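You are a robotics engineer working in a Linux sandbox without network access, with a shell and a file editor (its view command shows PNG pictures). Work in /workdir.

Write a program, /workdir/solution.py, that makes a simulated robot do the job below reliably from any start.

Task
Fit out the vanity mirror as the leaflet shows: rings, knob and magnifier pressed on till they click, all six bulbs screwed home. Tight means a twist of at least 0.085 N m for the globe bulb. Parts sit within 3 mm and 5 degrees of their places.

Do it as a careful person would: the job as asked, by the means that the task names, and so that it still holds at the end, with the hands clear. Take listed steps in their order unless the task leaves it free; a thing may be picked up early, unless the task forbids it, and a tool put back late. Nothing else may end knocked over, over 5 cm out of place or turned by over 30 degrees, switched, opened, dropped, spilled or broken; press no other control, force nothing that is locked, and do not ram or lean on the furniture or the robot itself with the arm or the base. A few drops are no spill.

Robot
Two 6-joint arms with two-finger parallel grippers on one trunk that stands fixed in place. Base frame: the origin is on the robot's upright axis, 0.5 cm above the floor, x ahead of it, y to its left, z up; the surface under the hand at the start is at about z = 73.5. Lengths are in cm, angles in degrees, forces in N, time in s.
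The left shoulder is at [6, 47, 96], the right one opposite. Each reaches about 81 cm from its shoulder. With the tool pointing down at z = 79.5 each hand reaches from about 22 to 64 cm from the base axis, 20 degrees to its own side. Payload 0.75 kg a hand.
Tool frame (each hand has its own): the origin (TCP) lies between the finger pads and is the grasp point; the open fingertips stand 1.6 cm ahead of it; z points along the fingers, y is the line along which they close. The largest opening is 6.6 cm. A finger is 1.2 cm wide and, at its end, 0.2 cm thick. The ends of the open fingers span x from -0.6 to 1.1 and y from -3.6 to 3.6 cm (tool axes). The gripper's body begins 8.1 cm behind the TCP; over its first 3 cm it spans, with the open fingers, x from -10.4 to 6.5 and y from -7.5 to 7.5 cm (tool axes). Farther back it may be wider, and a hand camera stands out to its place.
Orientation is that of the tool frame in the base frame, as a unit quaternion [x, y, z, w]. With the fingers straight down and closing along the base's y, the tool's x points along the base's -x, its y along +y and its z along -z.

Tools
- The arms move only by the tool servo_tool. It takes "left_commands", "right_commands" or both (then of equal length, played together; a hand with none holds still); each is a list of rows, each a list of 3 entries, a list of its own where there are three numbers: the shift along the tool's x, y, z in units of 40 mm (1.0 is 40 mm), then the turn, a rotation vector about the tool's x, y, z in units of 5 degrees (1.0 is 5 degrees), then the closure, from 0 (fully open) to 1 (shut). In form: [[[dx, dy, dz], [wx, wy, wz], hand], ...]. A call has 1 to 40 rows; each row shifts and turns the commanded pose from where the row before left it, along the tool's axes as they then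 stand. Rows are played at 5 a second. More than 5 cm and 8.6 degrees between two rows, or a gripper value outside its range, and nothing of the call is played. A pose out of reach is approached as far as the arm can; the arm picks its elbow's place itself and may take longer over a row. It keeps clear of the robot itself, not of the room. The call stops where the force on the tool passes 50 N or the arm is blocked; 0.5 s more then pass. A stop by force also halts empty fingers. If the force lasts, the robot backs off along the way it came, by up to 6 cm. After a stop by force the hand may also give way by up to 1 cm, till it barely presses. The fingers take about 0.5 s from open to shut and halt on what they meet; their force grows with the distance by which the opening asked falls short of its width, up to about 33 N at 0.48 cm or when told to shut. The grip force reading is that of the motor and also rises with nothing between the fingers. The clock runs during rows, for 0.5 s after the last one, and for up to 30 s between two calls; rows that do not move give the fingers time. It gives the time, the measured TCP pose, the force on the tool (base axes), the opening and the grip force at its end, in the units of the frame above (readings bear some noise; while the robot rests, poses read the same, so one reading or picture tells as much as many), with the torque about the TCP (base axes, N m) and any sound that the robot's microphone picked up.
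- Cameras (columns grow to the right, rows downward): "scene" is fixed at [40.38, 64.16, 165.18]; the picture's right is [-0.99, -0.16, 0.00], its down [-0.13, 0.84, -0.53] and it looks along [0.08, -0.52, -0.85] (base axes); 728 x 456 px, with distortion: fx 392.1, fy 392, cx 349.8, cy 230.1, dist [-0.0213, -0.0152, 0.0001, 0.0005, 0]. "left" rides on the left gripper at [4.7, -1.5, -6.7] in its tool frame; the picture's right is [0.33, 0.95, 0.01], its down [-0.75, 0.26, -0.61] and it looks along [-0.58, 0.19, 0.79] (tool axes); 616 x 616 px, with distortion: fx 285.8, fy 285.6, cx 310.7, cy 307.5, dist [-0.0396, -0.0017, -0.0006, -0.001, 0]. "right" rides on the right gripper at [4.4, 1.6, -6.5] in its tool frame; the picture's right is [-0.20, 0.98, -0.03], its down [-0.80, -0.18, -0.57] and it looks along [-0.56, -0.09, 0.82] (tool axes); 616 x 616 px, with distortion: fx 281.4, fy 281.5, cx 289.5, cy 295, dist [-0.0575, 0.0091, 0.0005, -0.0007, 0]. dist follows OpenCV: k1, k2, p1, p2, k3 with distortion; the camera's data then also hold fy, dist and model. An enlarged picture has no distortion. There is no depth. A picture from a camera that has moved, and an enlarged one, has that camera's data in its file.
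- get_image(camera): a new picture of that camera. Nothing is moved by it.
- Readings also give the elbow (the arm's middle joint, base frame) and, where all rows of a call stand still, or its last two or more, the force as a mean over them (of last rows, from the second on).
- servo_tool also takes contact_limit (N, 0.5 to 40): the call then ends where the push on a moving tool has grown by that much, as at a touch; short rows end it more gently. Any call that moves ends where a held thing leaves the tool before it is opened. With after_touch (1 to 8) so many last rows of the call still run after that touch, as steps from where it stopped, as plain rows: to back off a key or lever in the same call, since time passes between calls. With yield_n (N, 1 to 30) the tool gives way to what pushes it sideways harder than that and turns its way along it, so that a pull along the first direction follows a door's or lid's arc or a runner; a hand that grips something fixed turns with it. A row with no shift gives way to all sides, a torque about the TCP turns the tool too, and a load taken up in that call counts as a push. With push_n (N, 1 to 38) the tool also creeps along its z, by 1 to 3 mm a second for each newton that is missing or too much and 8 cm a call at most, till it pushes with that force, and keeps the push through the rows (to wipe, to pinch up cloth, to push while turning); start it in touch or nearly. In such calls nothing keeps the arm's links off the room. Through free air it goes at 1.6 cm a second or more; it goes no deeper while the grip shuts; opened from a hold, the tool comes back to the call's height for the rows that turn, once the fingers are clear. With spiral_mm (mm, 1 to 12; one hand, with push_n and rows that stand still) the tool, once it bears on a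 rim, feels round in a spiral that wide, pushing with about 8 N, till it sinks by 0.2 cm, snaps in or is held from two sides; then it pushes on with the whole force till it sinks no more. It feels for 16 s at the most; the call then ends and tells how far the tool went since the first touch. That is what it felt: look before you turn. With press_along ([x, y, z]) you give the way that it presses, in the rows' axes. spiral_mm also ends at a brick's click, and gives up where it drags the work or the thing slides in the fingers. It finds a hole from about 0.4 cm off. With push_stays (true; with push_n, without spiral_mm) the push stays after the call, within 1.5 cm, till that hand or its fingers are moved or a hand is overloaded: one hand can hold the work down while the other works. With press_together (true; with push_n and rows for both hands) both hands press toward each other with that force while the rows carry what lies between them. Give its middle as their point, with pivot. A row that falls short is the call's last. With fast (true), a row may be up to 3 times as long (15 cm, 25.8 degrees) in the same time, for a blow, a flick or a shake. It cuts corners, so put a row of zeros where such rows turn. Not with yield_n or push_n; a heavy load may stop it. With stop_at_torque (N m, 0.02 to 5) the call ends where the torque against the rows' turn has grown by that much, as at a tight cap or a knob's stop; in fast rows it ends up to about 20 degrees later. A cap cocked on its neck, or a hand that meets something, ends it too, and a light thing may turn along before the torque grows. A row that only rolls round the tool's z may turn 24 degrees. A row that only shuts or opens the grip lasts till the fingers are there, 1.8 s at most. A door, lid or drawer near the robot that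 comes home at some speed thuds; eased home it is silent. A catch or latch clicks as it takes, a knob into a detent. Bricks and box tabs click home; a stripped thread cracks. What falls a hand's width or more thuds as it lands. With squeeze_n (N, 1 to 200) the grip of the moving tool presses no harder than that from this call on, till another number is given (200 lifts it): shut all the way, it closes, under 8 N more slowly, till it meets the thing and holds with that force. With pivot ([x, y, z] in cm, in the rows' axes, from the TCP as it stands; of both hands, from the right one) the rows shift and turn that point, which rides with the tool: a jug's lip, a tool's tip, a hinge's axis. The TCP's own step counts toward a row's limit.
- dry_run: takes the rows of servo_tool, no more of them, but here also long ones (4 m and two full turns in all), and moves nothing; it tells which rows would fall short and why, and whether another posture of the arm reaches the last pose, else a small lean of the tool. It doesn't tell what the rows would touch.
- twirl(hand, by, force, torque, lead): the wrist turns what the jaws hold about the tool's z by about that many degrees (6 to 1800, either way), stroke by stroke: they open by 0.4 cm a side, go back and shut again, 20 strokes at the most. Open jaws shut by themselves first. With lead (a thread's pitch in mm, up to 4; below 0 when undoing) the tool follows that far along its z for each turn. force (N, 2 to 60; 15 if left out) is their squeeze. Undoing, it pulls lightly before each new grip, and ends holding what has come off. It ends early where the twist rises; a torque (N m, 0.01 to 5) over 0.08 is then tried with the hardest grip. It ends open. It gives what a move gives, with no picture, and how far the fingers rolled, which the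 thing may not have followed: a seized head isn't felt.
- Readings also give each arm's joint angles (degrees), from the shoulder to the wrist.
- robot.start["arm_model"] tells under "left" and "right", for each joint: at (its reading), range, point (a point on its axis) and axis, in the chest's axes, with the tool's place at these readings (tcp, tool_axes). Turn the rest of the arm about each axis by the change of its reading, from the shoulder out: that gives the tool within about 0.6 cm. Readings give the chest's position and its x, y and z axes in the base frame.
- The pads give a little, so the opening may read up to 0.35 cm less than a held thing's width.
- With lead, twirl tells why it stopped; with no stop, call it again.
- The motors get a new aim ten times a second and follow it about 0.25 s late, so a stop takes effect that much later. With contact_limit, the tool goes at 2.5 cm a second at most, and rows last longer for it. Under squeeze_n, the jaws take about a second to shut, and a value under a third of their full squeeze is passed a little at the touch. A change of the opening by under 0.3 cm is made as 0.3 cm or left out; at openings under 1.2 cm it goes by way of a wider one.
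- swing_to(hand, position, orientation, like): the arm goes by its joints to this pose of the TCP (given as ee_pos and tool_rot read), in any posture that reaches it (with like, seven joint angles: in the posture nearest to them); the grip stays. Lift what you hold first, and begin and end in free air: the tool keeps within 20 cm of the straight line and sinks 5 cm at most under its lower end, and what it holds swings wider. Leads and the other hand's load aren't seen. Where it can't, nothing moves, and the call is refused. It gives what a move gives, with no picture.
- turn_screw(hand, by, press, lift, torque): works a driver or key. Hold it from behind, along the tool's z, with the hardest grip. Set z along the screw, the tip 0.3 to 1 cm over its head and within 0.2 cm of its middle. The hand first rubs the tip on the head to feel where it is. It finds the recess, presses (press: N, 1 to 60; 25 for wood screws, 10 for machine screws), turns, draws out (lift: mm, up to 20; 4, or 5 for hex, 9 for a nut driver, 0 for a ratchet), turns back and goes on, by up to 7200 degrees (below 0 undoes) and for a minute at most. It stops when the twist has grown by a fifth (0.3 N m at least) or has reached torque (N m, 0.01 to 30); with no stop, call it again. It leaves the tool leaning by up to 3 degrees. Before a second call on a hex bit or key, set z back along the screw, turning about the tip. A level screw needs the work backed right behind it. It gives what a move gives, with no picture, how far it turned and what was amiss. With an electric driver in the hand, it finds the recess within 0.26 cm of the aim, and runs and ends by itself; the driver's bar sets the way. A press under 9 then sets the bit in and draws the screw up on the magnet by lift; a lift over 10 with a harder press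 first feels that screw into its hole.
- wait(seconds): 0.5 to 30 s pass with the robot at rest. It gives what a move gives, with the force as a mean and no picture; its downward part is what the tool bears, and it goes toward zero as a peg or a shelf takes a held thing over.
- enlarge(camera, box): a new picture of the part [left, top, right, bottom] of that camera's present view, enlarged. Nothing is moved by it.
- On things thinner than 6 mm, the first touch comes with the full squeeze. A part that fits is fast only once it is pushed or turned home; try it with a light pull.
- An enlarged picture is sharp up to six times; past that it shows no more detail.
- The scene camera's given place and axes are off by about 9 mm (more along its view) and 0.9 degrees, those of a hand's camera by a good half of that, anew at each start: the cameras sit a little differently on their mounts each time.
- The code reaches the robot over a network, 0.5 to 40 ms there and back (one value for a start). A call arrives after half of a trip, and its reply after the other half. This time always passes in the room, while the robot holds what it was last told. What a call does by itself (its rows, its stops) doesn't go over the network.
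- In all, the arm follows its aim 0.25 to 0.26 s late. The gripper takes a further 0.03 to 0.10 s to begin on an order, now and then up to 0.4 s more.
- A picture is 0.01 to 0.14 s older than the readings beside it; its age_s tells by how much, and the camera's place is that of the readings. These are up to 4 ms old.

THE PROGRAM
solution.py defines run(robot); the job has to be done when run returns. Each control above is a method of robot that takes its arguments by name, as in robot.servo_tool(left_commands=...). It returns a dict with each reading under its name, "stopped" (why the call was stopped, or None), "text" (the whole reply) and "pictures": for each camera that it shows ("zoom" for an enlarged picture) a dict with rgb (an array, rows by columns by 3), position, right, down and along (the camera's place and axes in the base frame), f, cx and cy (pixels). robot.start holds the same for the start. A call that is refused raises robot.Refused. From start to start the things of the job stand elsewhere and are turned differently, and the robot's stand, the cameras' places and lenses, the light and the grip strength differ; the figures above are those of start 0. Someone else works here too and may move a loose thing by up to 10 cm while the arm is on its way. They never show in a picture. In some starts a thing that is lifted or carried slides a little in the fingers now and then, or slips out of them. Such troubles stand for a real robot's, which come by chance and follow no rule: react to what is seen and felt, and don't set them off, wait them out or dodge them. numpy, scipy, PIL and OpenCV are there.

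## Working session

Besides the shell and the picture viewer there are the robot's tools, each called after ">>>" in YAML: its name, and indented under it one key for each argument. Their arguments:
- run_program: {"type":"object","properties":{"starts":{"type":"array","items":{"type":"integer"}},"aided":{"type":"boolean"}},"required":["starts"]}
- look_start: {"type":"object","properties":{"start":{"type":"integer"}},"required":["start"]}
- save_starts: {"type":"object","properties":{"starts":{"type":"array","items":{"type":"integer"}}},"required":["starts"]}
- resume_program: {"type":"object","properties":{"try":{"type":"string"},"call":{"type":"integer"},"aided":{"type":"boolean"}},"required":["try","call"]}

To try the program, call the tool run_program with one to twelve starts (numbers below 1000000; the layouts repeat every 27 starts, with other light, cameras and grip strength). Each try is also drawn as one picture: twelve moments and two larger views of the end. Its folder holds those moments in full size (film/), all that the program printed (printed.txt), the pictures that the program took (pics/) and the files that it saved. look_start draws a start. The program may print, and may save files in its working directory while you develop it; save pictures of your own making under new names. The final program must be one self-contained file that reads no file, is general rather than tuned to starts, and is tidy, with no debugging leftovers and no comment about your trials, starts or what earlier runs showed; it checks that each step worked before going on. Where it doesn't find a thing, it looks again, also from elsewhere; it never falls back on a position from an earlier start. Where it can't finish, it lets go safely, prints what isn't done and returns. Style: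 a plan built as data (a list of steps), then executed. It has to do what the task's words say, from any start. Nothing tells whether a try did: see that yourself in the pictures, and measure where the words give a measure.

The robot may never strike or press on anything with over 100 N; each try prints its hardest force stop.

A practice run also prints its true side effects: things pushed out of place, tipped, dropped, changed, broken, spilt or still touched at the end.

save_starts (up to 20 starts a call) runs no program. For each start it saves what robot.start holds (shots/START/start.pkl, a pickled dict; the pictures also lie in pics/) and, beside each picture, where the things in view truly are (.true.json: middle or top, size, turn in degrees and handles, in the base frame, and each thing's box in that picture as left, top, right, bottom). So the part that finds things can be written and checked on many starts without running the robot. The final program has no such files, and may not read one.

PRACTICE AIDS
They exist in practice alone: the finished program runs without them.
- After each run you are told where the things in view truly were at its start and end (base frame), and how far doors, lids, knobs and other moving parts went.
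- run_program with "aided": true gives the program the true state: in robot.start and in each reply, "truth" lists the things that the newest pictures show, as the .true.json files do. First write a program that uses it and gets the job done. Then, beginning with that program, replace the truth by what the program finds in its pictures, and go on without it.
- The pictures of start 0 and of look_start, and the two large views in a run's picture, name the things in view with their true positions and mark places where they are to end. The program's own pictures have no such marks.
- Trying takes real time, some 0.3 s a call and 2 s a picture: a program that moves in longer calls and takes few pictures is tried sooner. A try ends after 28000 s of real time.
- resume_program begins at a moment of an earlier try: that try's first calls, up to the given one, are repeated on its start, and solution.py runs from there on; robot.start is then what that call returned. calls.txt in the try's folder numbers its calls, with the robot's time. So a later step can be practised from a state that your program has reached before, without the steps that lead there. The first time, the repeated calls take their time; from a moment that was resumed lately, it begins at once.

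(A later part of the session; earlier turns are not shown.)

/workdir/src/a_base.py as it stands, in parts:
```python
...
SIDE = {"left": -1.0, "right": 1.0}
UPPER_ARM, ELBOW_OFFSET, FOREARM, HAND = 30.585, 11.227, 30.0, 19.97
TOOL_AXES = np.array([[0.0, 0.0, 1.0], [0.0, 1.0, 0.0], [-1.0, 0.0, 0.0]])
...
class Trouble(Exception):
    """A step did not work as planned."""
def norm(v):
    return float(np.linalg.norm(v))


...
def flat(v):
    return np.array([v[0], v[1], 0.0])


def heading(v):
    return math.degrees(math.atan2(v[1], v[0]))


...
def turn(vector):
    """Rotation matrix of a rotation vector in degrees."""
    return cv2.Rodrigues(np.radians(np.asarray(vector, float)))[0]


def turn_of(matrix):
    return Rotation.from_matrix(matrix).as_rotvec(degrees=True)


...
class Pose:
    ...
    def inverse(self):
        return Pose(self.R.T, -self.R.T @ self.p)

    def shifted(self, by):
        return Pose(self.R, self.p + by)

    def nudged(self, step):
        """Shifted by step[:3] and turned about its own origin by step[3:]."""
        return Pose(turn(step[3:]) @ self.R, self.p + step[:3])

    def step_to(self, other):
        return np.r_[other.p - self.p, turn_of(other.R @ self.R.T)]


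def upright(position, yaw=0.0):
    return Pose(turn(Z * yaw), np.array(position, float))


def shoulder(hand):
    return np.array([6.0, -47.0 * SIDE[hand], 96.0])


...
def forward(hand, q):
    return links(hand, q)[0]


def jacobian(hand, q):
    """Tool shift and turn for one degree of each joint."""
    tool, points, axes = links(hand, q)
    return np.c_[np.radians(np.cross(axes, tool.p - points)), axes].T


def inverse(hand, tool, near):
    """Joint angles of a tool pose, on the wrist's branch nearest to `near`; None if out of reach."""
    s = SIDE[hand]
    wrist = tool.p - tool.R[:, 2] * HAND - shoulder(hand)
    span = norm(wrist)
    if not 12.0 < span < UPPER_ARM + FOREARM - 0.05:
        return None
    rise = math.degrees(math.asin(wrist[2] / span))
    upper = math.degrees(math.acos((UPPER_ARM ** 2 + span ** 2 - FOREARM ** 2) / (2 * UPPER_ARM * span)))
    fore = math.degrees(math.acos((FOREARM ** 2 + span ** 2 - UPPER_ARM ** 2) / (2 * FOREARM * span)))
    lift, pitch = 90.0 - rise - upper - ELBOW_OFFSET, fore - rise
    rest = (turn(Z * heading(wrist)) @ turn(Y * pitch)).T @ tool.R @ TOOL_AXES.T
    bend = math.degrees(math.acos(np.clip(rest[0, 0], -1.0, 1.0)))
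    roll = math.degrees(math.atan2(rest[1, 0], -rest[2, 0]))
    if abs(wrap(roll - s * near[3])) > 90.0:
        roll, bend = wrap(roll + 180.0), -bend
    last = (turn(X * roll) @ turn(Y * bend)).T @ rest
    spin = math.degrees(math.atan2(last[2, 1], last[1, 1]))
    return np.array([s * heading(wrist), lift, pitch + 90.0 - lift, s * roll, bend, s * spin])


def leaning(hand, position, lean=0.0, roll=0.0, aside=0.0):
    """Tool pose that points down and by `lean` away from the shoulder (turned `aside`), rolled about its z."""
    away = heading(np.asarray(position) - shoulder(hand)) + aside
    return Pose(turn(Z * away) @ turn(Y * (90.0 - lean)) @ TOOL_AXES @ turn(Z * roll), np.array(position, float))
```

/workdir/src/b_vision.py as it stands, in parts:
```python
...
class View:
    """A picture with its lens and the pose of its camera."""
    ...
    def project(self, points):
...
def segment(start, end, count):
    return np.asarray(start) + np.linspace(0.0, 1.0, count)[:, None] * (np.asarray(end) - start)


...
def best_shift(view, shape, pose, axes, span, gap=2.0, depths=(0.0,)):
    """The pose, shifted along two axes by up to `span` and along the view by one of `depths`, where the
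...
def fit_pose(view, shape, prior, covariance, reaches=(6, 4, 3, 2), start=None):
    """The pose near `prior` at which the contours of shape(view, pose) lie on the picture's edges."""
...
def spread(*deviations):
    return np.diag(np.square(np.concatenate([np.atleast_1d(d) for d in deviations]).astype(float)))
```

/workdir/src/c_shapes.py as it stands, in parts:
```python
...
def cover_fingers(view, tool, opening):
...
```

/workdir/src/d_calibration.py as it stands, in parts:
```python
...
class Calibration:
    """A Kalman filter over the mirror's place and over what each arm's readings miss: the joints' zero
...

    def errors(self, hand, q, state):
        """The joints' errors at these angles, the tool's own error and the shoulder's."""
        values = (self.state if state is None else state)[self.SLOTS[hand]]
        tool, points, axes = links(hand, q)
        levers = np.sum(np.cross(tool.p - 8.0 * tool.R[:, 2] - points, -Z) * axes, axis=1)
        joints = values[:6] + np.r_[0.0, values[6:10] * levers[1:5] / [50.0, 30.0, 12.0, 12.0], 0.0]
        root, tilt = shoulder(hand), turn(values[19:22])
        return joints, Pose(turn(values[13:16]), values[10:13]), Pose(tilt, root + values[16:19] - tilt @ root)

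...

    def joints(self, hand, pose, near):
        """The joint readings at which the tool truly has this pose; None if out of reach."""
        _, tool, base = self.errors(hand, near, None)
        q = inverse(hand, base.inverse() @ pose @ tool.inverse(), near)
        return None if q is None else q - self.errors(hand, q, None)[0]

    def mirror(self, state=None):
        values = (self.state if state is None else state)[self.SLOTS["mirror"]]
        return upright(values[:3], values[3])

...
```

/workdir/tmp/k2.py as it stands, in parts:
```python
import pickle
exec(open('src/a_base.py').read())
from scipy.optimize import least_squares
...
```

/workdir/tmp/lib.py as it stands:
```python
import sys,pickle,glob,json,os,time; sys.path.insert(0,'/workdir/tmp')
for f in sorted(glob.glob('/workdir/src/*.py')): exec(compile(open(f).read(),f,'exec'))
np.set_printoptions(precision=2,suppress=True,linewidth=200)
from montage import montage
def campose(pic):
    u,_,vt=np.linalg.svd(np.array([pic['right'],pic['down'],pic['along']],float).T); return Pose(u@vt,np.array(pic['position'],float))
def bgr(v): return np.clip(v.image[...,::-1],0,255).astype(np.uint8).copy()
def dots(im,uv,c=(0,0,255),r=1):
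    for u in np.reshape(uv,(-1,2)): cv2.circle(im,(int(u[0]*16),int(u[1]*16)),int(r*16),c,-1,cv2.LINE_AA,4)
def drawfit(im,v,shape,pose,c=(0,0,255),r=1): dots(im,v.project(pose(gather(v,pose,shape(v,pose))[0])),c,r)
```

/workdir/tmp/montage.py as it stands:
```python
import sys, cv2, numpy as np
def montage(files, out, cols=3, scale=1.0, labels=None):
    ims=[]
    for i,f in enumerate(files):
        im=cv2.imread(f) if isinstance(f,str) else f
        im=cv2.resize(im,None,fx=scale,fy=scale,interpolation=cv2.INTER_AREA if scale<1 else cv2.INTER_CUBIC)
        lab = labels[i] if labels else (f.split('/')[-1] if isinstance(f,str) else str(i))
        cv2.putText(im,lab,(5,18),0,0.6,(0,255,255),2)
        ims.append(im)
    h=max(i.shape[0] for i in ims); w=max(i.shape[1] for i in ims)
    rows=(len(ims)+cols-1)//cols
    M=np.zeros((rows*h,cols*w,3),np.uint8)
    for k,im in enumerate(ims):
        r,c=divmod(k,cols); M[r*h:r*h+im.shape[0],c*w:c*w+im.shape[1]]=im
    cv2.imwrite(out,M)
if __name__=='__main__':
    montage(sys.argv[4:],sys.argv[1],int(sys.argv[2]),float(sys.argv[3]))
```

View /workdir/tmp/m0.png

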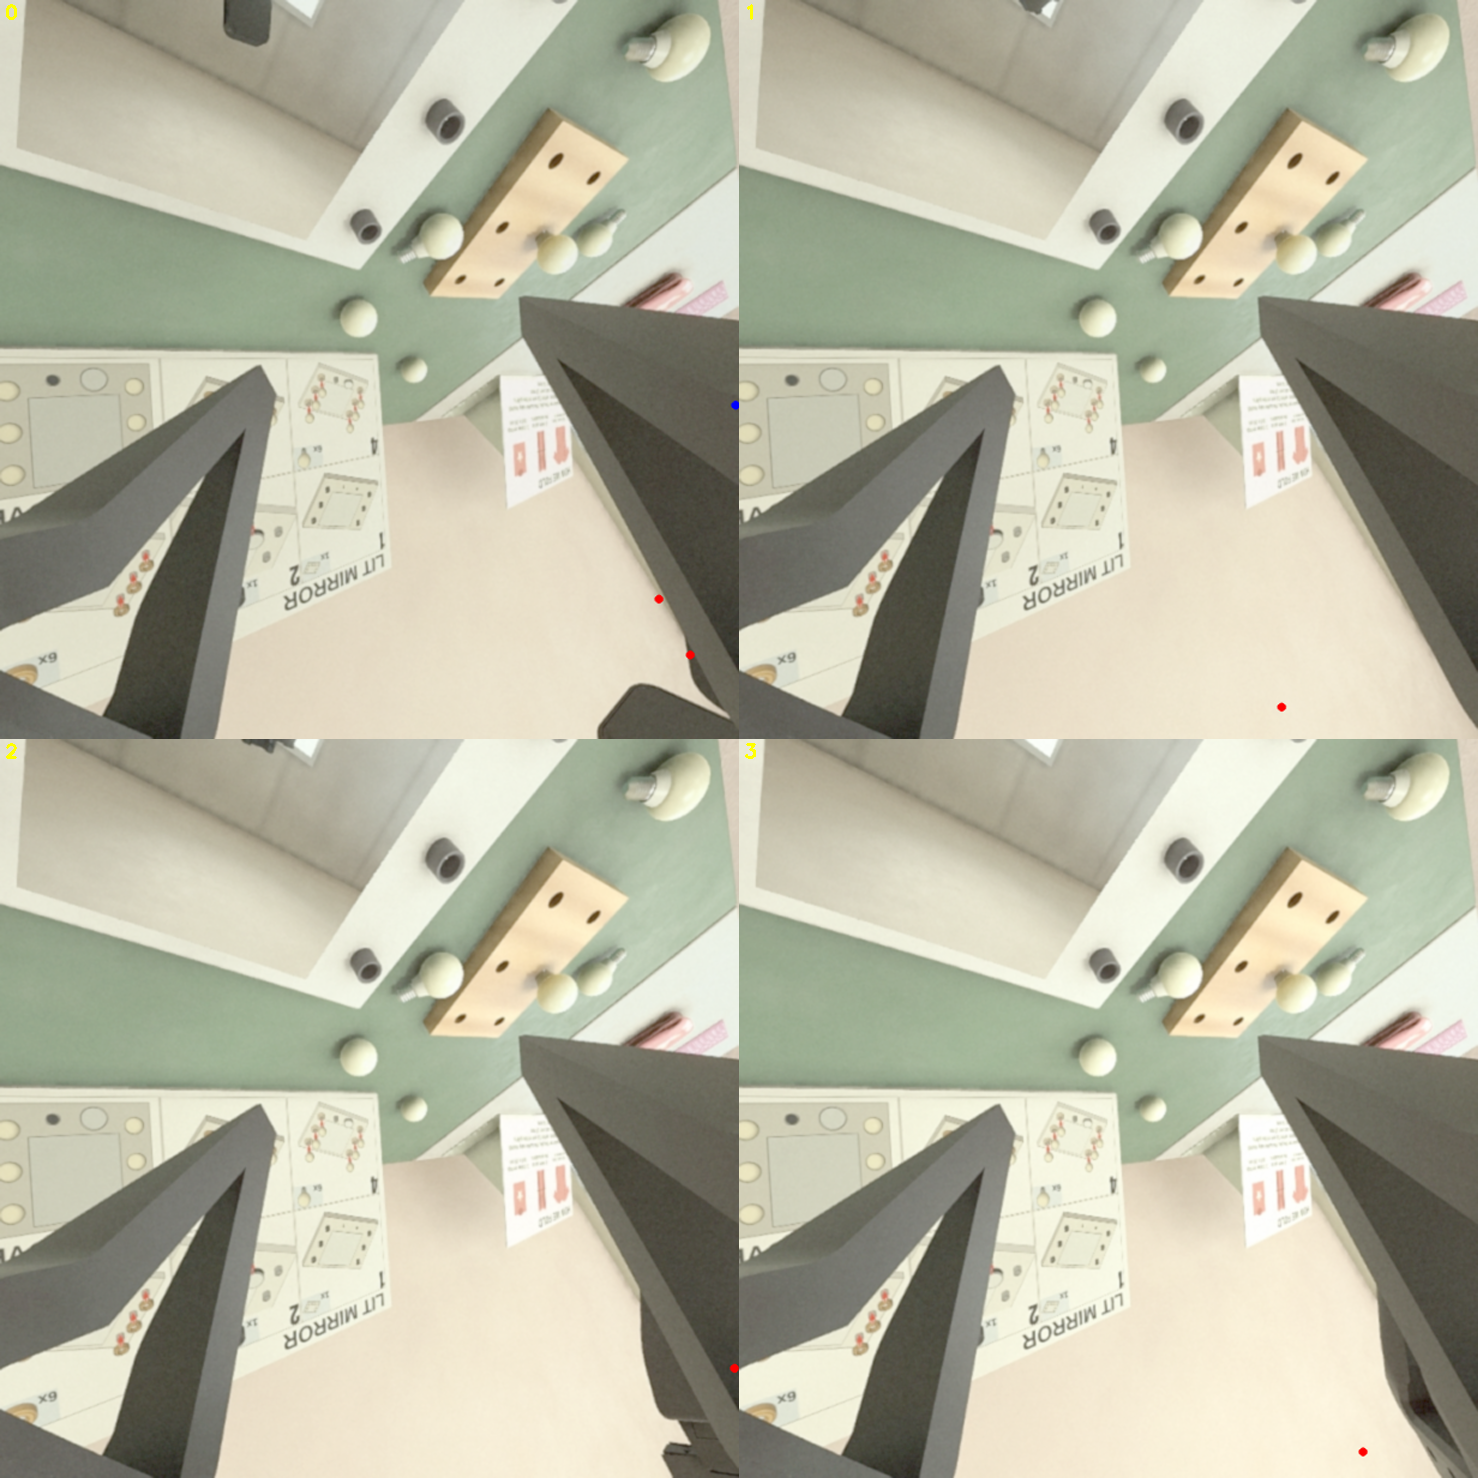

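```bash
cd /workdir && python - <<'E'
import re
s=open('src/a_base.py').read()
a=s.index('def inverse(hand, tool, near):'); b=s.index('def leaning(')
s=s[:a]+'''def inverse(hand, tool):
    """Joint angles of a tool pose, with the wrist bent the positive way; None if out of reach."""
    s = SIDE[hand]
    wrist = tool.p - tool.R[:, 2] * HAND - shoulder(hand)
    span = norm(wrist)
    if not 12.0 < span < UPPER_ARM + FOREARM - 0.05:
        return None
    rise = math.degrees(math.asin(wrist[2] / span))
    upper = math.degrees(math.acos((UPPER_ARM ** 2 + span ** 2 - FOREARM ** 2) / (2 * UPPER_ARM * span)))
    fore = math.degrees(math.acos((FOREARM ** 2 + span ** 2 - UPPER_ARM ** 2) / (2 * FOREARM * span)))
    lift, pitch = 90.0 - rise - upper - ELBOW_OFFSET, fore - rise
    rest = (turn(Z * heading(wrist)) @ turn(Y * pitch)).T @ tool.R @ TOOL_AXES.T
    bend = math.degrees(math.acos(np.clip(rest[0, 0], -1.0, 1.0)))
    roll = math.degrees(math.atan2(rest[1, 0], -rest[2, 0]))
    spin = math.degrees(math.atan2(rest[0, 1], rest[0, 2]))
    return np.array([s * heading(wrist), lift, pitch + 90.0 - lift, s * roll, bend, s * spin])


def leaning(position, toward, lean, roll=0.0):
    """A tool pose that points down and by `lean` toward the heading `toward`. With no roll about its z
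    the fingers close level and the camera is on the under side."""
    return Pose(turn(Z * toward) @ turn(Y * (90.0 - lean)) @ TOOL_AXES @ turn(Z * roll), np.array(position, float))


def outward(hand, position):
    return heading(np.asarray(position) - shoulder(hand))


def radius(hand, position):
    return norm(flat(np.asarray(position) - shoulder(hand)))
'''
open('src/a_base.py','w').write(s)
s=open('src/d_calibration.py').read()
a=s.index('    def joints(self'); b=s.index('    def mirror(')
s=s[:a]+'''    def joints(self, hand, pose):
        """The joint readings at which the tool truly has this pose; None if out of reach."""
        tool, base = self.mountings(hand, self.state)
        q = inverse(hand, base.inverse() @ pose @ tool.inverse())
        return None if q is None else q - self.joint_errors(hand, q, self.state)

'''+s[b:]
a=s.index('    def errors(self'); b=s.index('    def joints(self')
s=s[:a]+'''    def joint_errors(self, hand, q, state):
        values = state[self.SLOTS[hand]]
        lift, pitch, roll, bend = np.radians([q[1] + ELBOW_OFFSET, q[1] + q[2] - 90.0, q[3], q[4]])
        hand_out = math.cos(pitch) * math.cos(bend) - math.sin(pitch) * math.sin(bend) * math.cos(roll)
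        elbow_load = math.cos(pitch) + 0.4 * hand_out
        loads = [0.6 * (math.sin(lift) + elbow_load), elbow_load, math.cos(pitch) * math.sin(roll) * math.sin(bend),
                 math.cos(pitch) * math.cos(bend) * math.cos(roll) - math.sin(pitch) * math.sin(bend)]
        return values[:6] + np.r_[0.0, values[6:10] * loads, 0.0]

    def mountings(self, hand, state):
        """How the tool sits on the wrist, and the arm on the trunk."""
        values = state[self.SLOTS[hand]]
        root, tilt = shoulder(hand), turn(values[19:22])
        return Pose(turn(values[13:16]), values[10:13]), Pose(tilt, root + values[16:19] - tilt @ root)

    def tool(self, hand, q, state=None):
        """Where the tool truly is at these joint readings."""
        state = self.state if state is None else state
        tool, base = self.mountings(hand, state)
        return base @ forward(hand, q + self.joint_errors(hand, q, state)) @ tool

'''+s[b:]
open('src/d_calibration.py','w').write(s)
E
cat > src/e_arm.py <<'E'


# ---------------------------------------------------------------- arms

LOWEST = np.array([-170.0, -100.0, 21.0, -160.0, 10.0, -171.0])
HIGHEST = np.array([170.0, 69.5, 150.0, 160.0, 121.0, 171.0])
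HOME = np.array([15.0, -10.0, 90.0, 0.0, 85.0, 0.0])


def refined(hand, q, tool, turn_spread):
    """Joint readings made finer by a reading of the tool's pose."""
    weights = 1.0 / np.square([0.01] * 3 + [turn_spread] * 3)
    slopes, stiffness = jacobian(hand, q), np.eye(6) / 0.04 ** 2
    pull = slopes.T * weights
    return q + np.linalg.solve(pull @ slopes + stiffness, pull @ forward(hand, q).step_to(tool))


def camera_pose(picture):
    left, _, right = np.linalg.svd(np.array([picture["right"], picture["down"], picture["along"]], float).T)
    return Pose(left @ right, np.array(picture["position"], float))


class Arm:
    """One arm, led along paths of joint angles. A soft joint trails its command by its friction, so each
    joint's command leads it by as much as it was last found to need in that direction."""

    STIFFNESS = np.array([4.9, 4.9, 4.0, 2.0, 2.0, 1.0])
    FRICTION_BAND = np.array([0.25, 1.5, 0.95, 0.55, 0.5, 0.55])
    NEGLIGIBLE = np.array([0.015, 0.015, 0.025, 0.05, 0.05, 0.1])

    def __init__(self, robot, hand, calibration):
        self.robot, self.hand, self.calibration = robot, hand, calibration
        self.closure = 0.0
        self.read(robot.start)
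        self.command, self.way = self.q.copy(), -np.ones(6)
        self.given_mount = forward(hand, self.q).inverse() @ camera_pose(robot.start["pictures"][hand])
        self.mount = self.given_mount

    def read(self, reply):
        def reading(name):
            return np.array(reply[f"{self.hand}_{name}"], float)

        tool = Pose(Rotation.from_quat(reading("tool_rot")).as_matrix(), reading("ee_pos"))
        self.q = refined(self.hand, np.delete(reading("joint angles"), 2), tool, 0.05)
        self.force = reading("mean force" if f"{self.hand}_mean force" in reply else "wrist_force")
        self.torque, self.opening = reading("torque"), float(reading("grip_width"))
        self.stopped, self.text = reply.get("stopped"), reply.get("text", "")

    @property
    def pose(self):
        return self.calibration.tool(self.hand, self.q)

    def joints(self, pose):
        """Joint readings for a true tool pose; None outside the range that the arm works well in."""
        q = self.calibration.joints(self.hand, pose)
        return q if q is not None and np.all(q >= LOWEST) and np.all(q <= HIGHEST) else None

    def send(self, commands, **options):
        """Plays commanded joint angles, one row for each; a step too long for a row is split."""
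        rows, ends, before = [], [], self.command
        for command in commands:
            step = forward(self.hand, before).step_to(forward(self.hand, command))
            pieces = int(max(norm(step[:3]) / 4.5, norm(step[3:]) / 7.8)) + 1
            for end in segment(before, command, pieces + 1)[1:]:
                shift = forward(self.hand, before).inverse() @ forward(self.hand, end)
                rows.append([list(shift.p / 4.0), list(turn_of(shift.R) / 5.0), self.closure])
                ends.append(end)
                before = end
        for first in range(0, len(rows), 40):
            self.read(self.robot.servo_tool(**{f"{self.hand}_commands": rows[first:first + 40]}, **options))
            self.command = ends[first:first + 40][-1]
            if self.stopped:
                self.command = self.q.copy()
                return False
        return True

    def follow(self, path, **options):
        """Moves through these joint readings. Tells whether it got through unstopped."""
        lead, reached, commands = self.command - self.q, self.q.copy(), []
        for q in path:
            going = self.way * (q - reached) > 0.0
            turning = ~going & (np.abs(q - reached) > self.NEGLIGIBLE)
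            self.way = np.where(turning, -self.way, self.way)
            lead = lead + turning * self.way * self.FRICTION_BAND
            reached = np.where(going | turning, q, reached)
            commands.append(reached + lead)
        return self.send(commands, **options)

    def swing(self, goal, pace=3.5):
        """Moves by the joints to these readings, easing out at the end."""
        step = self.pose.step_to(self.calibration.tool(self.hand, goal))
        count = int(max(norm(step[:3]) / pace, np.abs(goal - self.q).max() / 7.0)) + 1
        shares = np.r_[np.arange(1, count) / count, 1.0 - 0.3 / count, 1.0, 1.0]
        if not self.follow(self.q + shares[:, None] * (goal - self.q)):
            raise Trouble(f"the {self.hand} arm was stopped: {self.stopped}")

    def line(self, goal, pace):
        """The joint readings along the straight way to a pose."""
        start = self.pose
        step = start.step_to(goal)
        count = int(max(norm(step[:3]) / pace, norm(step[3:]) / 5.0)) + 1
        shares = np.r_[np.arange(1, count) / count, 1.0 - 0.3 / count, 1.0]
        path = [self.calibration.joints(self.hand, start.nudged(share * step)) for share in shares]
        if any(q is None for q in path):
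            raise Trouble(f"the {self.hand} arm cannot reach that far")
        return path

    def glide(self, goal, pace=1.5):
        if not self.follow(self.line(goal, pace)):
            raise Trouble(f"the {self.hand} arm was stopped: {self.stopped}")

    def settle(self, goal, tolerance=0.04, point=np.zeros(3)):
        """Corrects until a point of the tool is that near to where it lies at the goal. Gives its miss."""
        aim = self.line(goal, 10.0)[-1]
        for _ in range(6):
            if norm(self.pose(point) - goal(point)) < tolerance:
                break
            before = self.q
            self.follow([aim, aim])
            stuck = (np.abs(self.q - before) < 0.3 * np.abs(aim - before)) & (np.abs(aim - self.q) > self.NEGLIGIBLE)
            self.follow([aim + stuck * self.way * 0.1 * self.FRICTION_BAND] * 2) if stuck.any() else None
        return norm(self.pose(point) - goal(point))

    def grip(self, opening, squeeze=None, rows=4):
        self.closure = float(np.clip(1.0 - opening / FULL_OPENING, 0.0, 1.0))
        self.send([self.command] * rows, **({} if squeeze is None else {"squeeze_n": squeeze}))

    def look(self, box=None):
        """A picture from the hand's camera, or an enlarged part of it, with the fingers marked."""
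        if box is None:
            picture = self.robot.get_image(camera=self.hand)["pictures"][self.hand]
        else:
            picture = self.robot.enlarge(camera=self.hand, box=box)["pictures"]["zoom"]
        self.q = refined(self.hand, self.q, camera_pose(picture) @ self.given_mount.inverse(), 0.02)
        view = View(picture, self.pose @ self.mount)
        cover_fingers(view, self.pose, self.opening)
        return view

    def find_mount(self, views):
        """Learns from the open fingers' outline how the camera truly sits on the hand."""
        view, tool = views[0], upright(np.zeros(3))
        view.image = np.max([other.image for other in views], axis=0)
        view.pose, view.covered = self.given_mount, np.zeros_like(view.covered)
        start = best_shift(view, open_fingers, tool, view.pose.R.T[:2], 1.3, 3.0, np.arange(-1.8, 1.9, 0.3))
        fit = fit_pose(view, open_fingers, tool, spread([0.6] * 3, [0.3] * 3), (12, 8, 5, 3, 2), start)
        self.mount = fit.pose.inverse() @ self.given_mount
        return fit.support
E
cat > tmp/t1.py <<'E'
exec(open('tmp/lib.py').read())
rng=np.random.default_rng(0)
C=Calibration(); C.state[:44]=rng.normal(size=44)*np.tile(C.ARM_SPREAD,2)
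w=0
for h in SIDE:
  for _ in range(200):
    q=rng.uniform(LOWEST,HIGHEST)*[.5,.5,1,1,1,1]; q2=C.joints(h,C.tool(h,q))
    if q2 is not None and abs(q2[0]-q[0])<90: w=max(w,np.abs(q2-q).max())
print(w)
d=pickle.load(open('shots/25/start.pkl','rb')); print([k for k in d]); print(d['pictures']['left']['position'],d['pictures']['left']['right'],d['arm_model']['left']['at'],d['left_joint angles'])
t0=time.time()
for _ in range(1000): C.joints('left',C.tool('left',HOME))
print(time.time()-t0)
E
python tmp/t1.py; python tmp/k3.py | tail -8
```

```text
0.015846784812076464
['stopped', 'text', 't', 'left_ee_pos', 'left_tool_rot', 'left_wrist_force', 'left_torque', 'left_grip_width', 'left_grip_force', 'left_joint angles', 'left_elbow', 'right_ee_pos', 'right_tool_rot', 'right_wrist_force', 'right_torque', 'right_grip_width', 'right_grip_force', 'right_joint angles', 'right_elbow', 'chest position', 'chest axes', 'pictures', 'arm_model']
[ 28.43   9.68 104.41] [-0.26  0.97 -0.  ] [52.55, 20.6, 0.0, 77.29, 0.09, 82.93, 52.46] [52.6, 20.6, 0.0, 77.3, 0.1, 82.9, 52.5]
0.13300108909606934
27 right False 0.93 [ 0.03  0.03  0.03  0.   -0.1  -0.01]
28 right False 0.86 [ 0.02  0.02 -0.    0.02  0.01 -0.05]
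29 right False 0.87 [ 0.02 -0.01 -0.    0.01 -0.01 -0.02]
30 right False 0.99 [-0.    0.03 -0.01  0.01 -0.02 -0.06]
31 right False 0.79 [ 0.01 -0.   -0.01  0.11 -0.04 -0.06]
32 right False 1.0 [ 0.   -0.02  0.01  0.02 -0.01 -0.03]
1.2438571453094482 [ -0.33   0.11  -0.11   1.27   0.28   0.31   0.02  -0.     0.    -0.    -0.04   0.01  -0.01  -0.16   0.17  -0.01   0.12   0.15  -0.08  -0.    -0.13   0.01  -0.74  -0.07   0.02   2.18  -0.29  -0.45
  -0.09  -0.02   0.08  -0.04  -0.1    0.02   0.01   0.08  -0.06  -0.02  -0.12  -0.13   0.     0.16   0.21  -0.02  40.4   -5.3   76.   -95.65]
```

```bash
cd /workdir && python - <<'E'
s=open('src/e_arm.py').read()
s=s.replace('''        self.read(robot.start)
        self.command, self.way''','''        self.read(robot.start)
        self.q = np.delete(robot.start["arm_model"][hand]["at"], 2).astype(float)
        self.command, self.way''')
s=s.replace('''    def send(self''','''    def jump(self, goal):
        """Swings to these joint readings by the robot's own means, which also makes its command known."""
        tool = forward(self.hand, goal)
        self.read(self.robot.swing_to(hand=self.hand, position=list(tool.p), like=list(np.insert(goal, 2, 0.0)),
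                                      orientation=list(Rotation.from_matrix(tool.R).as_quat())))
        self.command = np.array(goal, float)

    def send(self''')
open('src/e_arm.py','w').write(s)
E
cat > exp/dev.py <<'E'

import pickle, time, traceback
np.set_printoptions(precision=2,suppress=True,linewidth=200)
LOG=[]
class Spy:
    def __init__(s,robot,keep=True): s.robot=robot; s.start=robot.start; s.Refused=robot.Refused; s.n=0; s.truth=robot.start.get('truth'); s.keep=keep; LOG.append(dict(call='start',r=robot.start))
    def __getattr__(s,name):
        def f(**kw):
            r=getattr(s.robot,name)(**kw); s.n+=1; s.last=r
            if r.get('truth'): s.truth=r['truth']
            LOG.append(dict(call=name,n=s.n,kw={k:v for k,v in kw.items() if not k.endswith('commands')},r={k:v for k,v in r.items() if s.keep or k!='pictures'})); return r
        return f
def note(tag,**kw): LOG.append(dict(call='note',tag=tag,**{k:(v.copy() if hasattr(v,'copy') else v) for k,v in kw.items()}))
def things(T,name): return [t for t in T if t['name']==name]
def run(robot):
    try: main(Spy(robot))
    except Exception: traceback.print_exc(file=__import__('sys').stdout)
    pickle.dump(LOG,open('log.pkl','wb'))
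E
cat > exp/e5.py <<'E'
def main(robot):
    C=Calibration(); A={h:Arm(robot,h,C) for h in SIDE}
    for a in A.values(): a.jump(HOME); print(a.command-a.q, a.pose.p)
    a=A['right']; b=A['left']
    # gripper shape
    a.swing(a.joints(leaning([30,-12,97],outward('right',[30,-12,0]),0,0)))
    P=Pose(np.eye(3),np.zeros(3))
    for lean,roll in((0,0),):
        a.swing(a.joints(leaning([36,-16,103],80,62,0)) if a.joints(leaning([36,-16,103],80,62,0)) is not None else a.calibration.joints('right',leaning([36,-16,103],80,62,0)))
    print('cam',a.pose.p,a.q)
    for roll in(0,45,90,135,170,-90):
        b.swing(b.joints(leaning([38,12,88],outward('left',[38,12,0]),0,roll))); v=a.look(); note('shape',ql=b.q,qr=a.q)
    b.grip(0); v=a.look(); note('shape',ql=b.q,qr=a.q); b.grip(6.6)
    b.swing(HOME); a.swing(HOME)
    # hysteresis loops
    for p,lean,aside in(([38,-15,88],0,0),([55,0,88],35,0),([45,-10,88],40,35)):
        q=a.joints(leaning(p,outward('right',p)+aside,lean)); a.swing(q); c0=a.command.copy()
        for s in [0,.15,.3,.45,.6,.8,1,1.2,1.4,1.7,2,2.2,2.05,1.9,1.75,1.6,1.4,1.2,1,.8,.6,.4,.2,0]:
            a.send([c0+s*np.array([.4,-1,.8,.6,.6,.6])]*2); note('loop',c=a.command,q=a.q,f=a.force)
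E
cat > build.sh <<'E'
#!/bin/bash
# build.sh        -> final solution.py ; build.sh e5 -> dev experiment
cd /workdir
if [ -z "$1" ]; then cat src/*.py > solution.py; else cat src/*.py exp/dev.py exp/$1.py > solution.py; fi
python -m py_compile solution.py && wc -l solution.py
E
chmod +x build.sh && ./build.sh e5
```

```text
704 solution.py
```

>>> run_program:
  starts: [25]
  aided: true

```text
start 25: the program ran to its end; ended at 116 s after 96 calls; force stops 0; side effects: none; picture: runs/010_start25/film.png
truly, at the start (base frame, cm): vanity mirror middle [40.4, -5.3, 75.5], turned -96.0 degrees; trim ring middle [28.5, -30.4, 74.1], turned -8.0 degrees; trim ring middle [44.3, -31.1, 74.1], turned -152.0 degrees; trim ring middle [67.8, -24.5, 74.1], turned 77.0 degrees; trim ring middle [52.9, -34.0, 74.1], turned 2.0 degrees; trim ring middle [48.5, -38.6, 74.1], turned 32.0 degrees; trim ring middle [56.1, -25.2, 74.1], turned -147.0 degrees; globe bulb middle [30.5, 21.8, 75.1], turned -148.0 degrees; globe bulb middle [46.2, 28.3, 77.2], turned -1.0 degrees; globe bulb middle [73.0, 31.3, 75.1], turned -53.0 degrees; globe bulb middle [62.6, 13.6, 75.0], turned -45.0 degrees; globe bulb middle [42.7, 39.7, 75.1], turned 76.0 degrees; globe bulb middle [51.2, 14.4, 75.1], turned -117.0 degrees; dimmer knob middle [34.2, -48.3, 74.3], turned -93.0 degrees; magnifying mirror middle [55.7, -41.7, 74.2], turned 21.0 degrees; bulb rack middle [46.6, 24.8, 74.5], turned -83.0 degrees
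truly, at the end (base frame, cm): vanity mirror middle [40.4, -5.3, 75.5], turned -96.0 degrees; trim ring middle [28.5, -30.4, 74.1], turned -8.0 degrees; trim ring middle [44.3, -31.1, 74.1], turned -152.0 degrees; trim ring middle [52.9, -34.0, 74.1], turned 2.0 degrees; trim ring middle [48.5, -38.6, 74.1], turned 32.0 degrees; trim ring middle [56.1, -25.2, 74.1], turned -147.0 degrees; globe bulb middle [30.5, 21.8, 75.1], turned -148.0 degrees; globe bulb middle [46.2, 28.3, 77.2], turned -1.0 degrees; globe bulb middle [73.0, 31.3, 75.1], turned -53.0 degrees; globe bulb middle [62.6, 13.6, 75.0], turned -45.0 degrees; globe bulb middle [42.7, 39.7, 75.1], turned 76.0 degrees; globe bulb middle [51.2, 14.4, 75.1], turned -117.0 degrees; dimmer knob middle [34.2, -48.3, 74.3], turned -93.0 degrees; leaflet middle [79.5, 1.0, 86.7], turned -90.0 degrees; bulb rack middle [46.6, 24.8, 74.5], turned -83.0 degrees
[-0.29 -1.9   0.22  0.1  -0.06 -0.39] [ 40.67  37.56 111.44]
[-0.5  -1.71  0.08  0.13 -0.09 -0.36] [ 40.54 -37.47 111.47]
cam [ 35.87 -16.09 102.76] [  26.85   -4.34  122.19   75.64   46.73 -102.49]
```

```bash
cd /workdir && cat > tmp/s1.py <<'E'
exec(open('tmp/lib.py').read())
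L=pickle.load(open('runs/010_start25/log.pkl','rb'))
C=Calibration(); C.state[:6]=[-.33,.11,-.11,1.27,.28,.31]; C.state[22:28]=[-.74,-.07,.02,2.18,-.29,-.45]
d=L[0]['r']; given=forward('right',np.delete(d['arm_model']['right']['at'],2)).inverse()@camera_pose(d['pictures']['right'])
print(d['pictures']['right']['right'].tolist(),d['pictures']['right']['position'].tolist())
ims=[]
for k,l in enumerate(L):
    if l.get('tag')=='shape':
        T=C.tool('left',l['ql']); v=View(L[k-1]['r']['pictures']['right'],C.tool('right',l['qr'])@given)
        print(T.inverse()(v.pose.p)); im=np.clip(255*(bgr(v)/255.)**.6,0,255).astype(np.uint8)
        dots(im,v.project(T(np.array([[x,y,z] for x in(-10.4,6.5) for y in(-7.5,7.5) for z in(-8.1,-11.1)]))),r=2)
        dots(im,v.project(T(np.array([[0,0,0],[4.7,-1.5,-6.7]]))),(255,0,0),r=2); ims.append(im)
montage(ims[:6],'tmp/m0.png',3,1)
P=[l for l in L if l.get('tag')=='loop']
for s in range(3):
    print(P[24*s]['q'])
    for l in P[24*s:24*s+24]: print(l['c']-P[24*s]['c'],l['q']-P[24*s]['q'],l['c']-l['q'])
    if s==0: continue
    break
E
python tmp/s1.py
```

```text
[0.2928, 0.9552, -0.0443] [32.23, -18.64, 108.0]
[-23.24 -27.87 -14.25]
[-35.81  -3.42 -13.71]
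[-28.13  22.76 -13.94]
[ -3.42  35.88 -14.11]
[ 17.55  31.37 -13.29]
[ 27.61 -23.24 -14.58]
[ 27.83 -23.02 -14.55]
[44.87 25.06 89.8   0.02 64.97  0.04]
[0. 0. 0. 0. 0. 0.] [0. 0. 0. 0. 0. 0.] [ 0.25 -0.17 -0.68 -0.16 -0.18  0.11]
[ 0.06 -0.15  0.12  0.09  0.09  0.09] [ 0.07  0.04 -0.05 -0.02 -0.03 -0.03] [ 0.24 -0.36 -0.51 -0.04 -0.06  0.22]
[ 0.12 -0.3   0.24  0.18  0.18  0.18] [ 0.22  0.03 -0.04 -0.   -0.03 -0.01] [ 0.14 -0.5  -0.4   0.02  0.02  0.3 ]
[ 0.18 -0.45  0.36  0.27  0.27  0.27] [ 0.26  0.03 -0.04 -0.   -0.03  0.06] [ 0.17 -0.65 -0.28  0.12  0.11  0.31]
[ 0.24 -0.6   0.48  0.36  0.36  0.36] [ 0.32  0.02 -0.01 -0.   -0.01  0.09] [ 0.17 -0.79 -0.19  0.2   0.19  0.38]
[ 0.32 -0.8   0.64  0.48  0.48  0.48] [ 0.44  0.03 -0.01  0.09  0.04  0.67] [ 0.13 -1.   -0.03  0.23  0.25 -0.08]
[ 0.4 -1.   0.8  0.6  0.6  0.6] [ 0.49  0.04 -0.01  0.09  0.11  0.69] [ 0.15 -1.21  0.13  0.35  0.31  0.02]
[ 0.48 -1.2   0.96  0.72  0.72  0.72] [0.58 0.04 0.16 0.2  0.39 0.78] [ 0.15 -1.41  0.12  0.36  0.14  0.05]
[ 0.56 -1.4   1.12  0.84  0.84  0.84] [0.74 0.01 0.45 0.28 0.41 0.83] [ 0.07 -1.58 -0.01  0.4   0.24  0.12]
[ 0.68 -1.7   1.36  1.02  1.02  1.02] [0.74 0.04 0.73 0.77 0.52 0.85] [ 0.19 -1.91 -0.05  0.09  0.32  0.28]
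[ 0.8 -2.   1.6  1.2  1.2  1.2] [0.89 0.01 0.98 0.77 0.73 1.29] [ 0.16 -2.18 -0.06  0.27  0.28  0.01]
[ 0.88 -2.2   1.76  1.32  1.32  1.32] [1.11 0.04 1.01 0.8  0.82 1.5 ] [ 0.02 -2.41  0.07  0.36  0.32 -0.07]
[ 0.82 -2.05  1.64  1.23  1.23  1.23] [1.11 0.04 1.01 0.8  0.82 1.5 ] [-0.04 -2.26 -0.05  0.27  0.23 -0.16]
[ 0.76 -1.9   1.52  1.14  1.14  1.14] [1.1  0.05 1.   0.81 0.92 1.49] [-0.1  -2.11 -0.16  0.17  0.04 -0.25]
[ 0.7  -1.75  1.4   1.05  1.05  1.05] [1.1  0.04 1.   0.81 0.92 1.49] [-0.16 -1.95 -0.28  0.08 -0.06 -0.34]
[ 0.64 -1.6   1.28  0.96  0.96  0.96] [1.1  0.04 1.   0.8  0.92 1.17] [-0.21 -1.8  -0.4   0.01 -0.15 -0.1 ]
[ 0.56 -1.4   1.12  0.84  0.84  0.84] [1.1  0.03 0.98 0.79 0.92 1.05] [-0.29 -1.6  -0.54 -0.1  -0.26 -0.11]
[ 0.48 -1.2   0.96  0.72  0.72  0.72] [0.93 0.02 0.88 0.71 0.9  0.88] [-0.2  -1.38 -0.6  -0.14 -0.36 -0.05]
[ 0.4 -1.   0.8  0.6  0.6  0.6] [0.74 0.04 0.77 0.73 0.9  0.74] [-0.09 -1.21 -0.65 -0.28 -0.48 -0.03]
[ 0.32 -0.8   0.64  0.48  0.48  0.48] [0.61 0.03 0.38 0.31 0.9  0.77] [-0.04 -1.   -0.42  0.01 -0.6  -0.19]
[ 0.24 -0.6   0.48  0.36  0.36  0.36] [0.62 0.01 0.39 0.27 0.25 0.78] [-0.13 -0.78 -0.59 -0.07 -0.07 -0.32]
[ 0.16 -0.4   0.32  0.24  0.24  0.24] [0.59 0.03 0.36 0.1  0.2  0.46] [-0.18 -0.6  -0.72 -0.02 -0.14 -0.11]
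[ 0.08 -0.2   0.16  0.12  0.12  0.12] [0.48 0.07 0.15 0.07 0.17 0.26] [-0.15 -0.44 -0.67 -0.1  -0.23 -0.03]
[0. 0. 0. 0. 0. 0.] [ 0.39  0.11 -0.09  0.07  0.17  0.16] [-0.14 -0.28 -0.59 -0.23 -0.35 -0.05]
[43.55 51.14 50.68 -0.21 43.76 -0.72]
[0. 0. 0. 0. 0. 0.] [0. 0. 0. 0. 0. 0.] [-0.13 -0.51 -0.75 -0.02 -0.54  0.12]
[ 0.06 -0.15  0.12  0.09  0.09  0.09] [ 0.   -0.    0.01  0.   -0.07  0.  ] [-0.07 -0.66 -0.64  0.07 -0.38  0.21]
[ 0.12 -0.3   0.24  0.18  0.18  0.18] [ 0.02 -0.02 -0.01  0.42 -0.21  0.03] [-0.03 -0.79 -0.49 -0.27 -0.15  0.27]
[ 0.18 -0.45  0.36  0.27  0.27  0.27] [ 0.01 -0.02 -0.01  0.49 -0.21  0.  ] [ 0.04 -0.94 -0.37 -0.24 -0.06  0.38]
[ 0.24 -0.6   0.48  0.36  0.36  0.36] [ 0.01 -0.02 -0.01  0.49 -0.21  0.  ] [ 0.1  -1.09 -0.25 -0.15  0.03  0.47]
[ 0.32 -0.8   0.64  0.48  0.48  0.48] [ 0.08  0.02  0.33  0.41 -0.26  0.72] [ 0.11 -1.33 -0.44  0.04  0.2  -0.13]
[ 0.4 -1.   0.8  0.6  0.6  0.6] [ 0.15 -0.03  0.42  0.39 -0.27  0.82] [ 0.12 -1.48 -0.36  0.18  0.33 -0.1 ]
[ 0.48 -1.2   0.96  0.72  0.72  0.72] [ 0.22 -0.02  0.52  0.6   0.22  0.83] [ 0.14 -1.69 -0.31  0.1  -0.04  0.  ]
[ 0.56 -1.4   1.12  0.84  0.84  0.84] [ 0.29 -0.01  0.53  0.61  0.33  0.94] [ 0.14 -1.9  -0.16  0.21 -0.03  0.02]
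[ 0.68 -1.7   1.36  1.02  1.02  1.02] [0.43 0.02 0.79 1.02 0.29 1.14] [ 0.12 -2.23 -0.17 -0.02  0.19 -0.  ]
[ 0.8 -2.   1.6  1.2  1.2  1.2] [ 0.53 -0.01  1.19  1.    0.28  1.13] [ 0.14 -2.5  -0.34  0.18  0.39  0.18]
[ 0.88 -2.2   1.76  1.32  1.32  1.32] [ 0.66 -0.03  1.34  1.2   0.46  1.19] [ 0.09 -2.68 -0.32  0.1   0.33  0.25]
[ 0.82 -2.05  1.64  1.23  1.23  1.23] [ 0.66 -0.01  1.33  1.22  0.53  1.24] [ 0.03 -2.55 -0.44 -0.01  0.17  0.11]
[ 0.76 -1.9   1.52  1.14  1.14  1.14] [ 0.66 -0.02  1.33  1.3   0.53  1.26] [-0.03 -2.39 -0.56 -0.19  0.08 -0.  ]
[ 0.7  -1.75  1.4   1.05  1.05  1.05] [ 0.66 -0.    1.13  1.13  0.93  1.22] [-0.09 -2.26 -0.48 -0.1  -0.42 -0.06]
[ 0.64 -1.6   1.28  0.96  0.96  0.96] [ 0.65 -0.01  1.09  0.62  0.87  1.22] [-0.14 -2.1  -0.56  0.31 -0.45 -0.14]
[ 0.56 -1.4   1.12  0.84  0.84  0.84] [ 0.65 -0.01  1.09  0.6   0.78  1.25] [-0.22 -1.9  -0.72  0.22 -0.48 -0.29]
[ 0.48 -1.2   0.96  0.72  0.72  0.72] [ 0.58 -0.01  1.03  0.62  0.82  1.16] [-0.23 -1.7  -0.82  0.08 -0.64 -0.32]
[ 0.4 -1.   0.8  0.6  0.6  0.6] [ 0.55 -0.03  0.93  0.34  0.63  1.07] [-0.27 -1.48 -0.87  0.24 -0.56 -0.35]
[ 0.32 -0.8   0.64  0.48  0.48  0.48] [ 0.51 -0.02  0.81  0.33  0.5   1.06] [-0.32 -1.3  -0.92  0.12 -0.56 -0.46]
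[ 0.24 -0.6   0.48  0.36  0.36  0.36] [0.36 0.   0.46 0.33 0.45 0.86] [-0.25 -1.11 -0.72  0.   -0.63 -0.38]
[ 0.16 -0.4   0.32  0.24  0.24  0.24] [ 0.22 -0.02  0.44  0.34 -0.25  0.65] [-0.19 -0.89 -0.86 -0.12 -0.04 -0.29]
[ 0.08 -0.2   0.16  0.12  0.12  0.12] [ 0.22  0.    0.42  0.02 -0.48  0.65] [-0.27 -0.72 -1.01  0.08  0.07 -0.41]
[0. 0. 0. 0. 0. 0.] [ 0.11 -0.02  0.44  0.03 -0.46  0.55] [-0.24 -0.49 -1.19 -0.06 -0.07 -0.43]
```

View /workdir/tmp/m0.png

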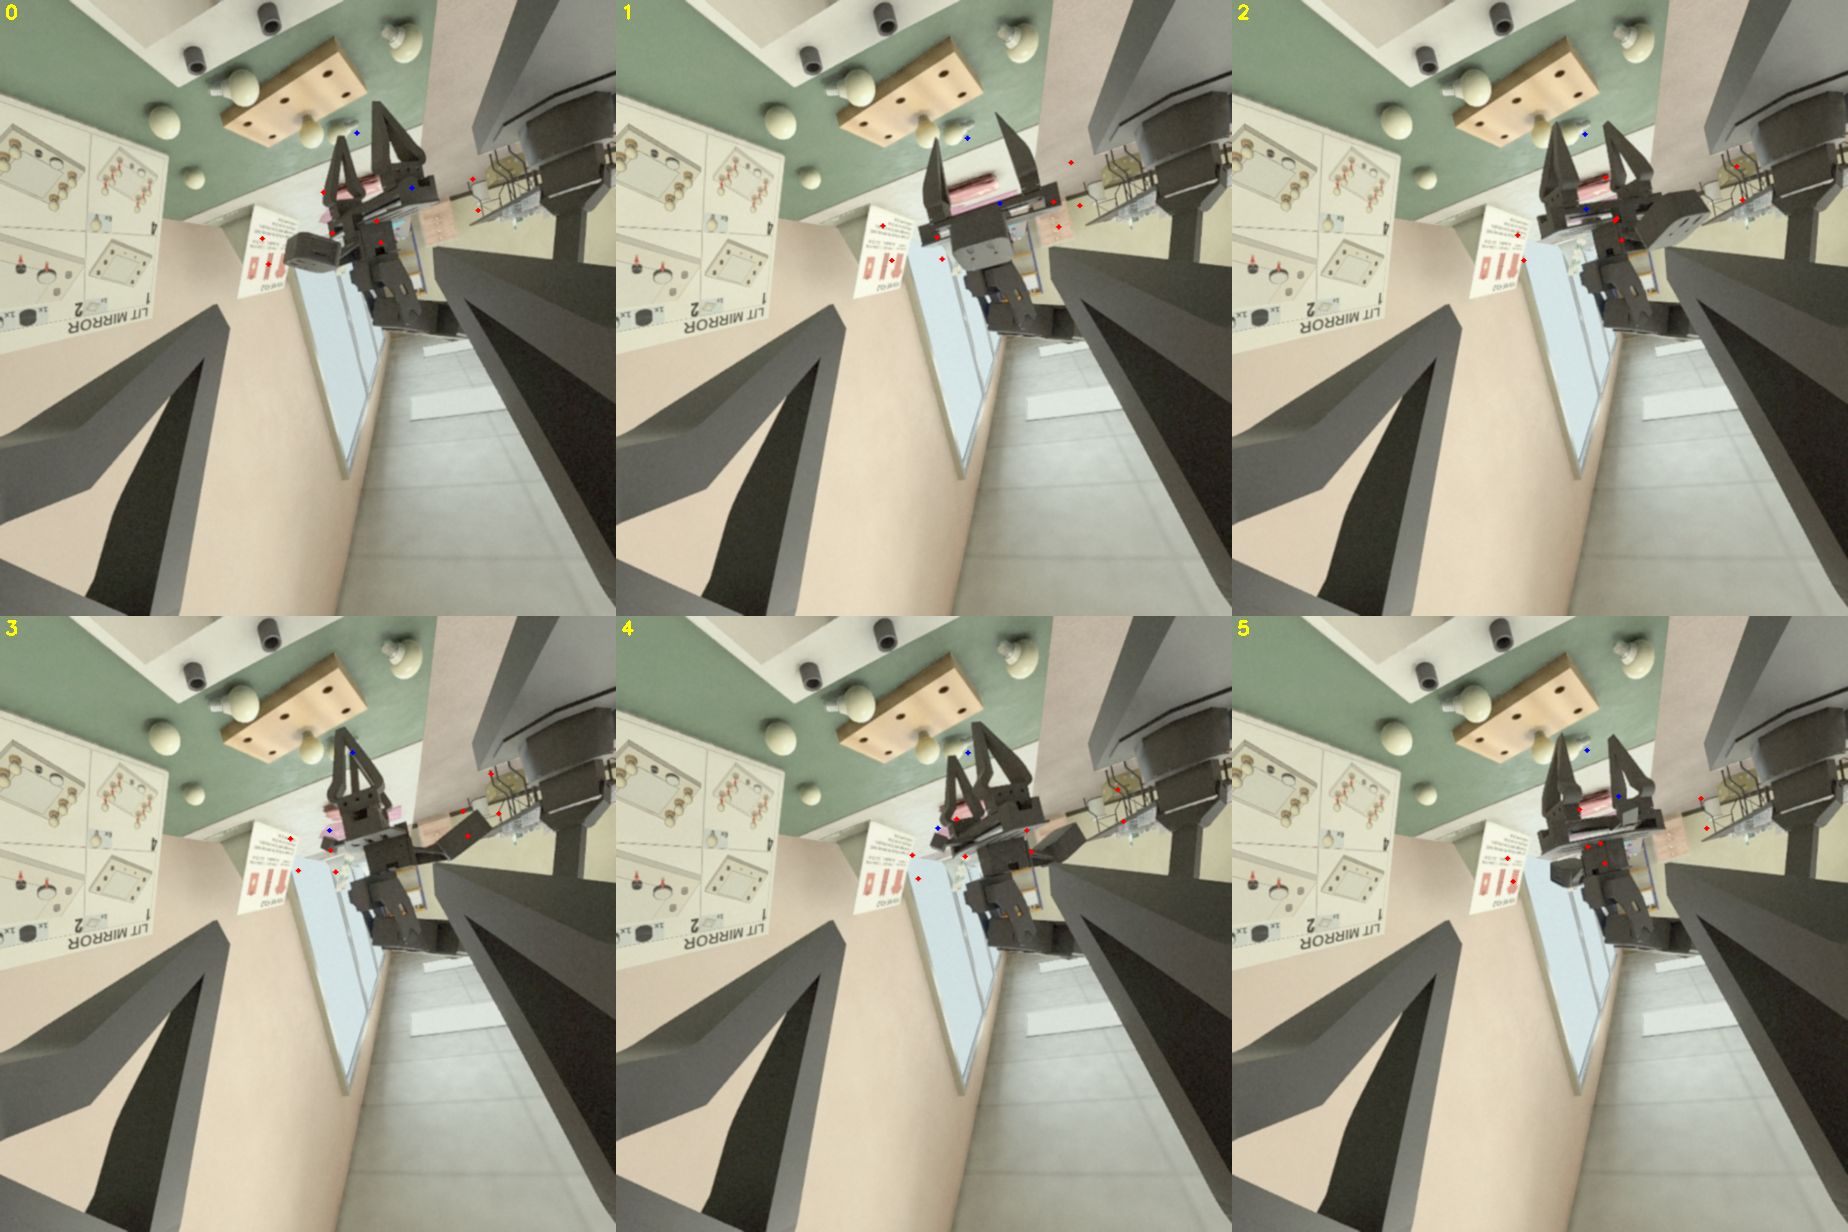

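```bash
cd /workdir
cat > exp/e6.py <<'E'
def main(robot):
    C=Calibration(); A={h:Arm(robot,h,C) for h in SIDE}
    a=A['right']; a.jump(HOME); rng=np.random.default_rng(0)
    for pi,(p,lean,aside) in enumerate((([38,-15,86],0,0),([55,0,86],35,0))):
        P=leaning(p,outward('right',p)+aside,lean); q=a.joints(P); a.swing(q); c0=a.command.copy()
        up=a.joints(P.shifted(Z*2.5))-q; print(q,up)
        back=np.where(np.abs(up)<1.5,1.5*np.where(up<-.1,-1,1),up); back=back+np.sign(back)*np.array([.3,2.5,1,.6,.6,.6])
        for name,sh in(('step',[0]),('r4',[.5,.25,.1,0]),('lin5',[.5,.4,.3,.2,.1,0]),('lin12',list(np.linspace(.5,0,13)))):
            E=[]
            for k in range(8):
                c=c0+rng.normal(size=6)*.15
                a.send([c+back*.5,c+back,c+back,c+back]+[c+back*s for s in sh]+[c]*2); E.append(np.r_[a.q-c,forward('right',c).step_to(forward('right',a.q))[:3]])
            E=np.array(E); print(name,E.mean(0),E.std(0))
E
./build.sh e6
```

```text
698 solution.py
```

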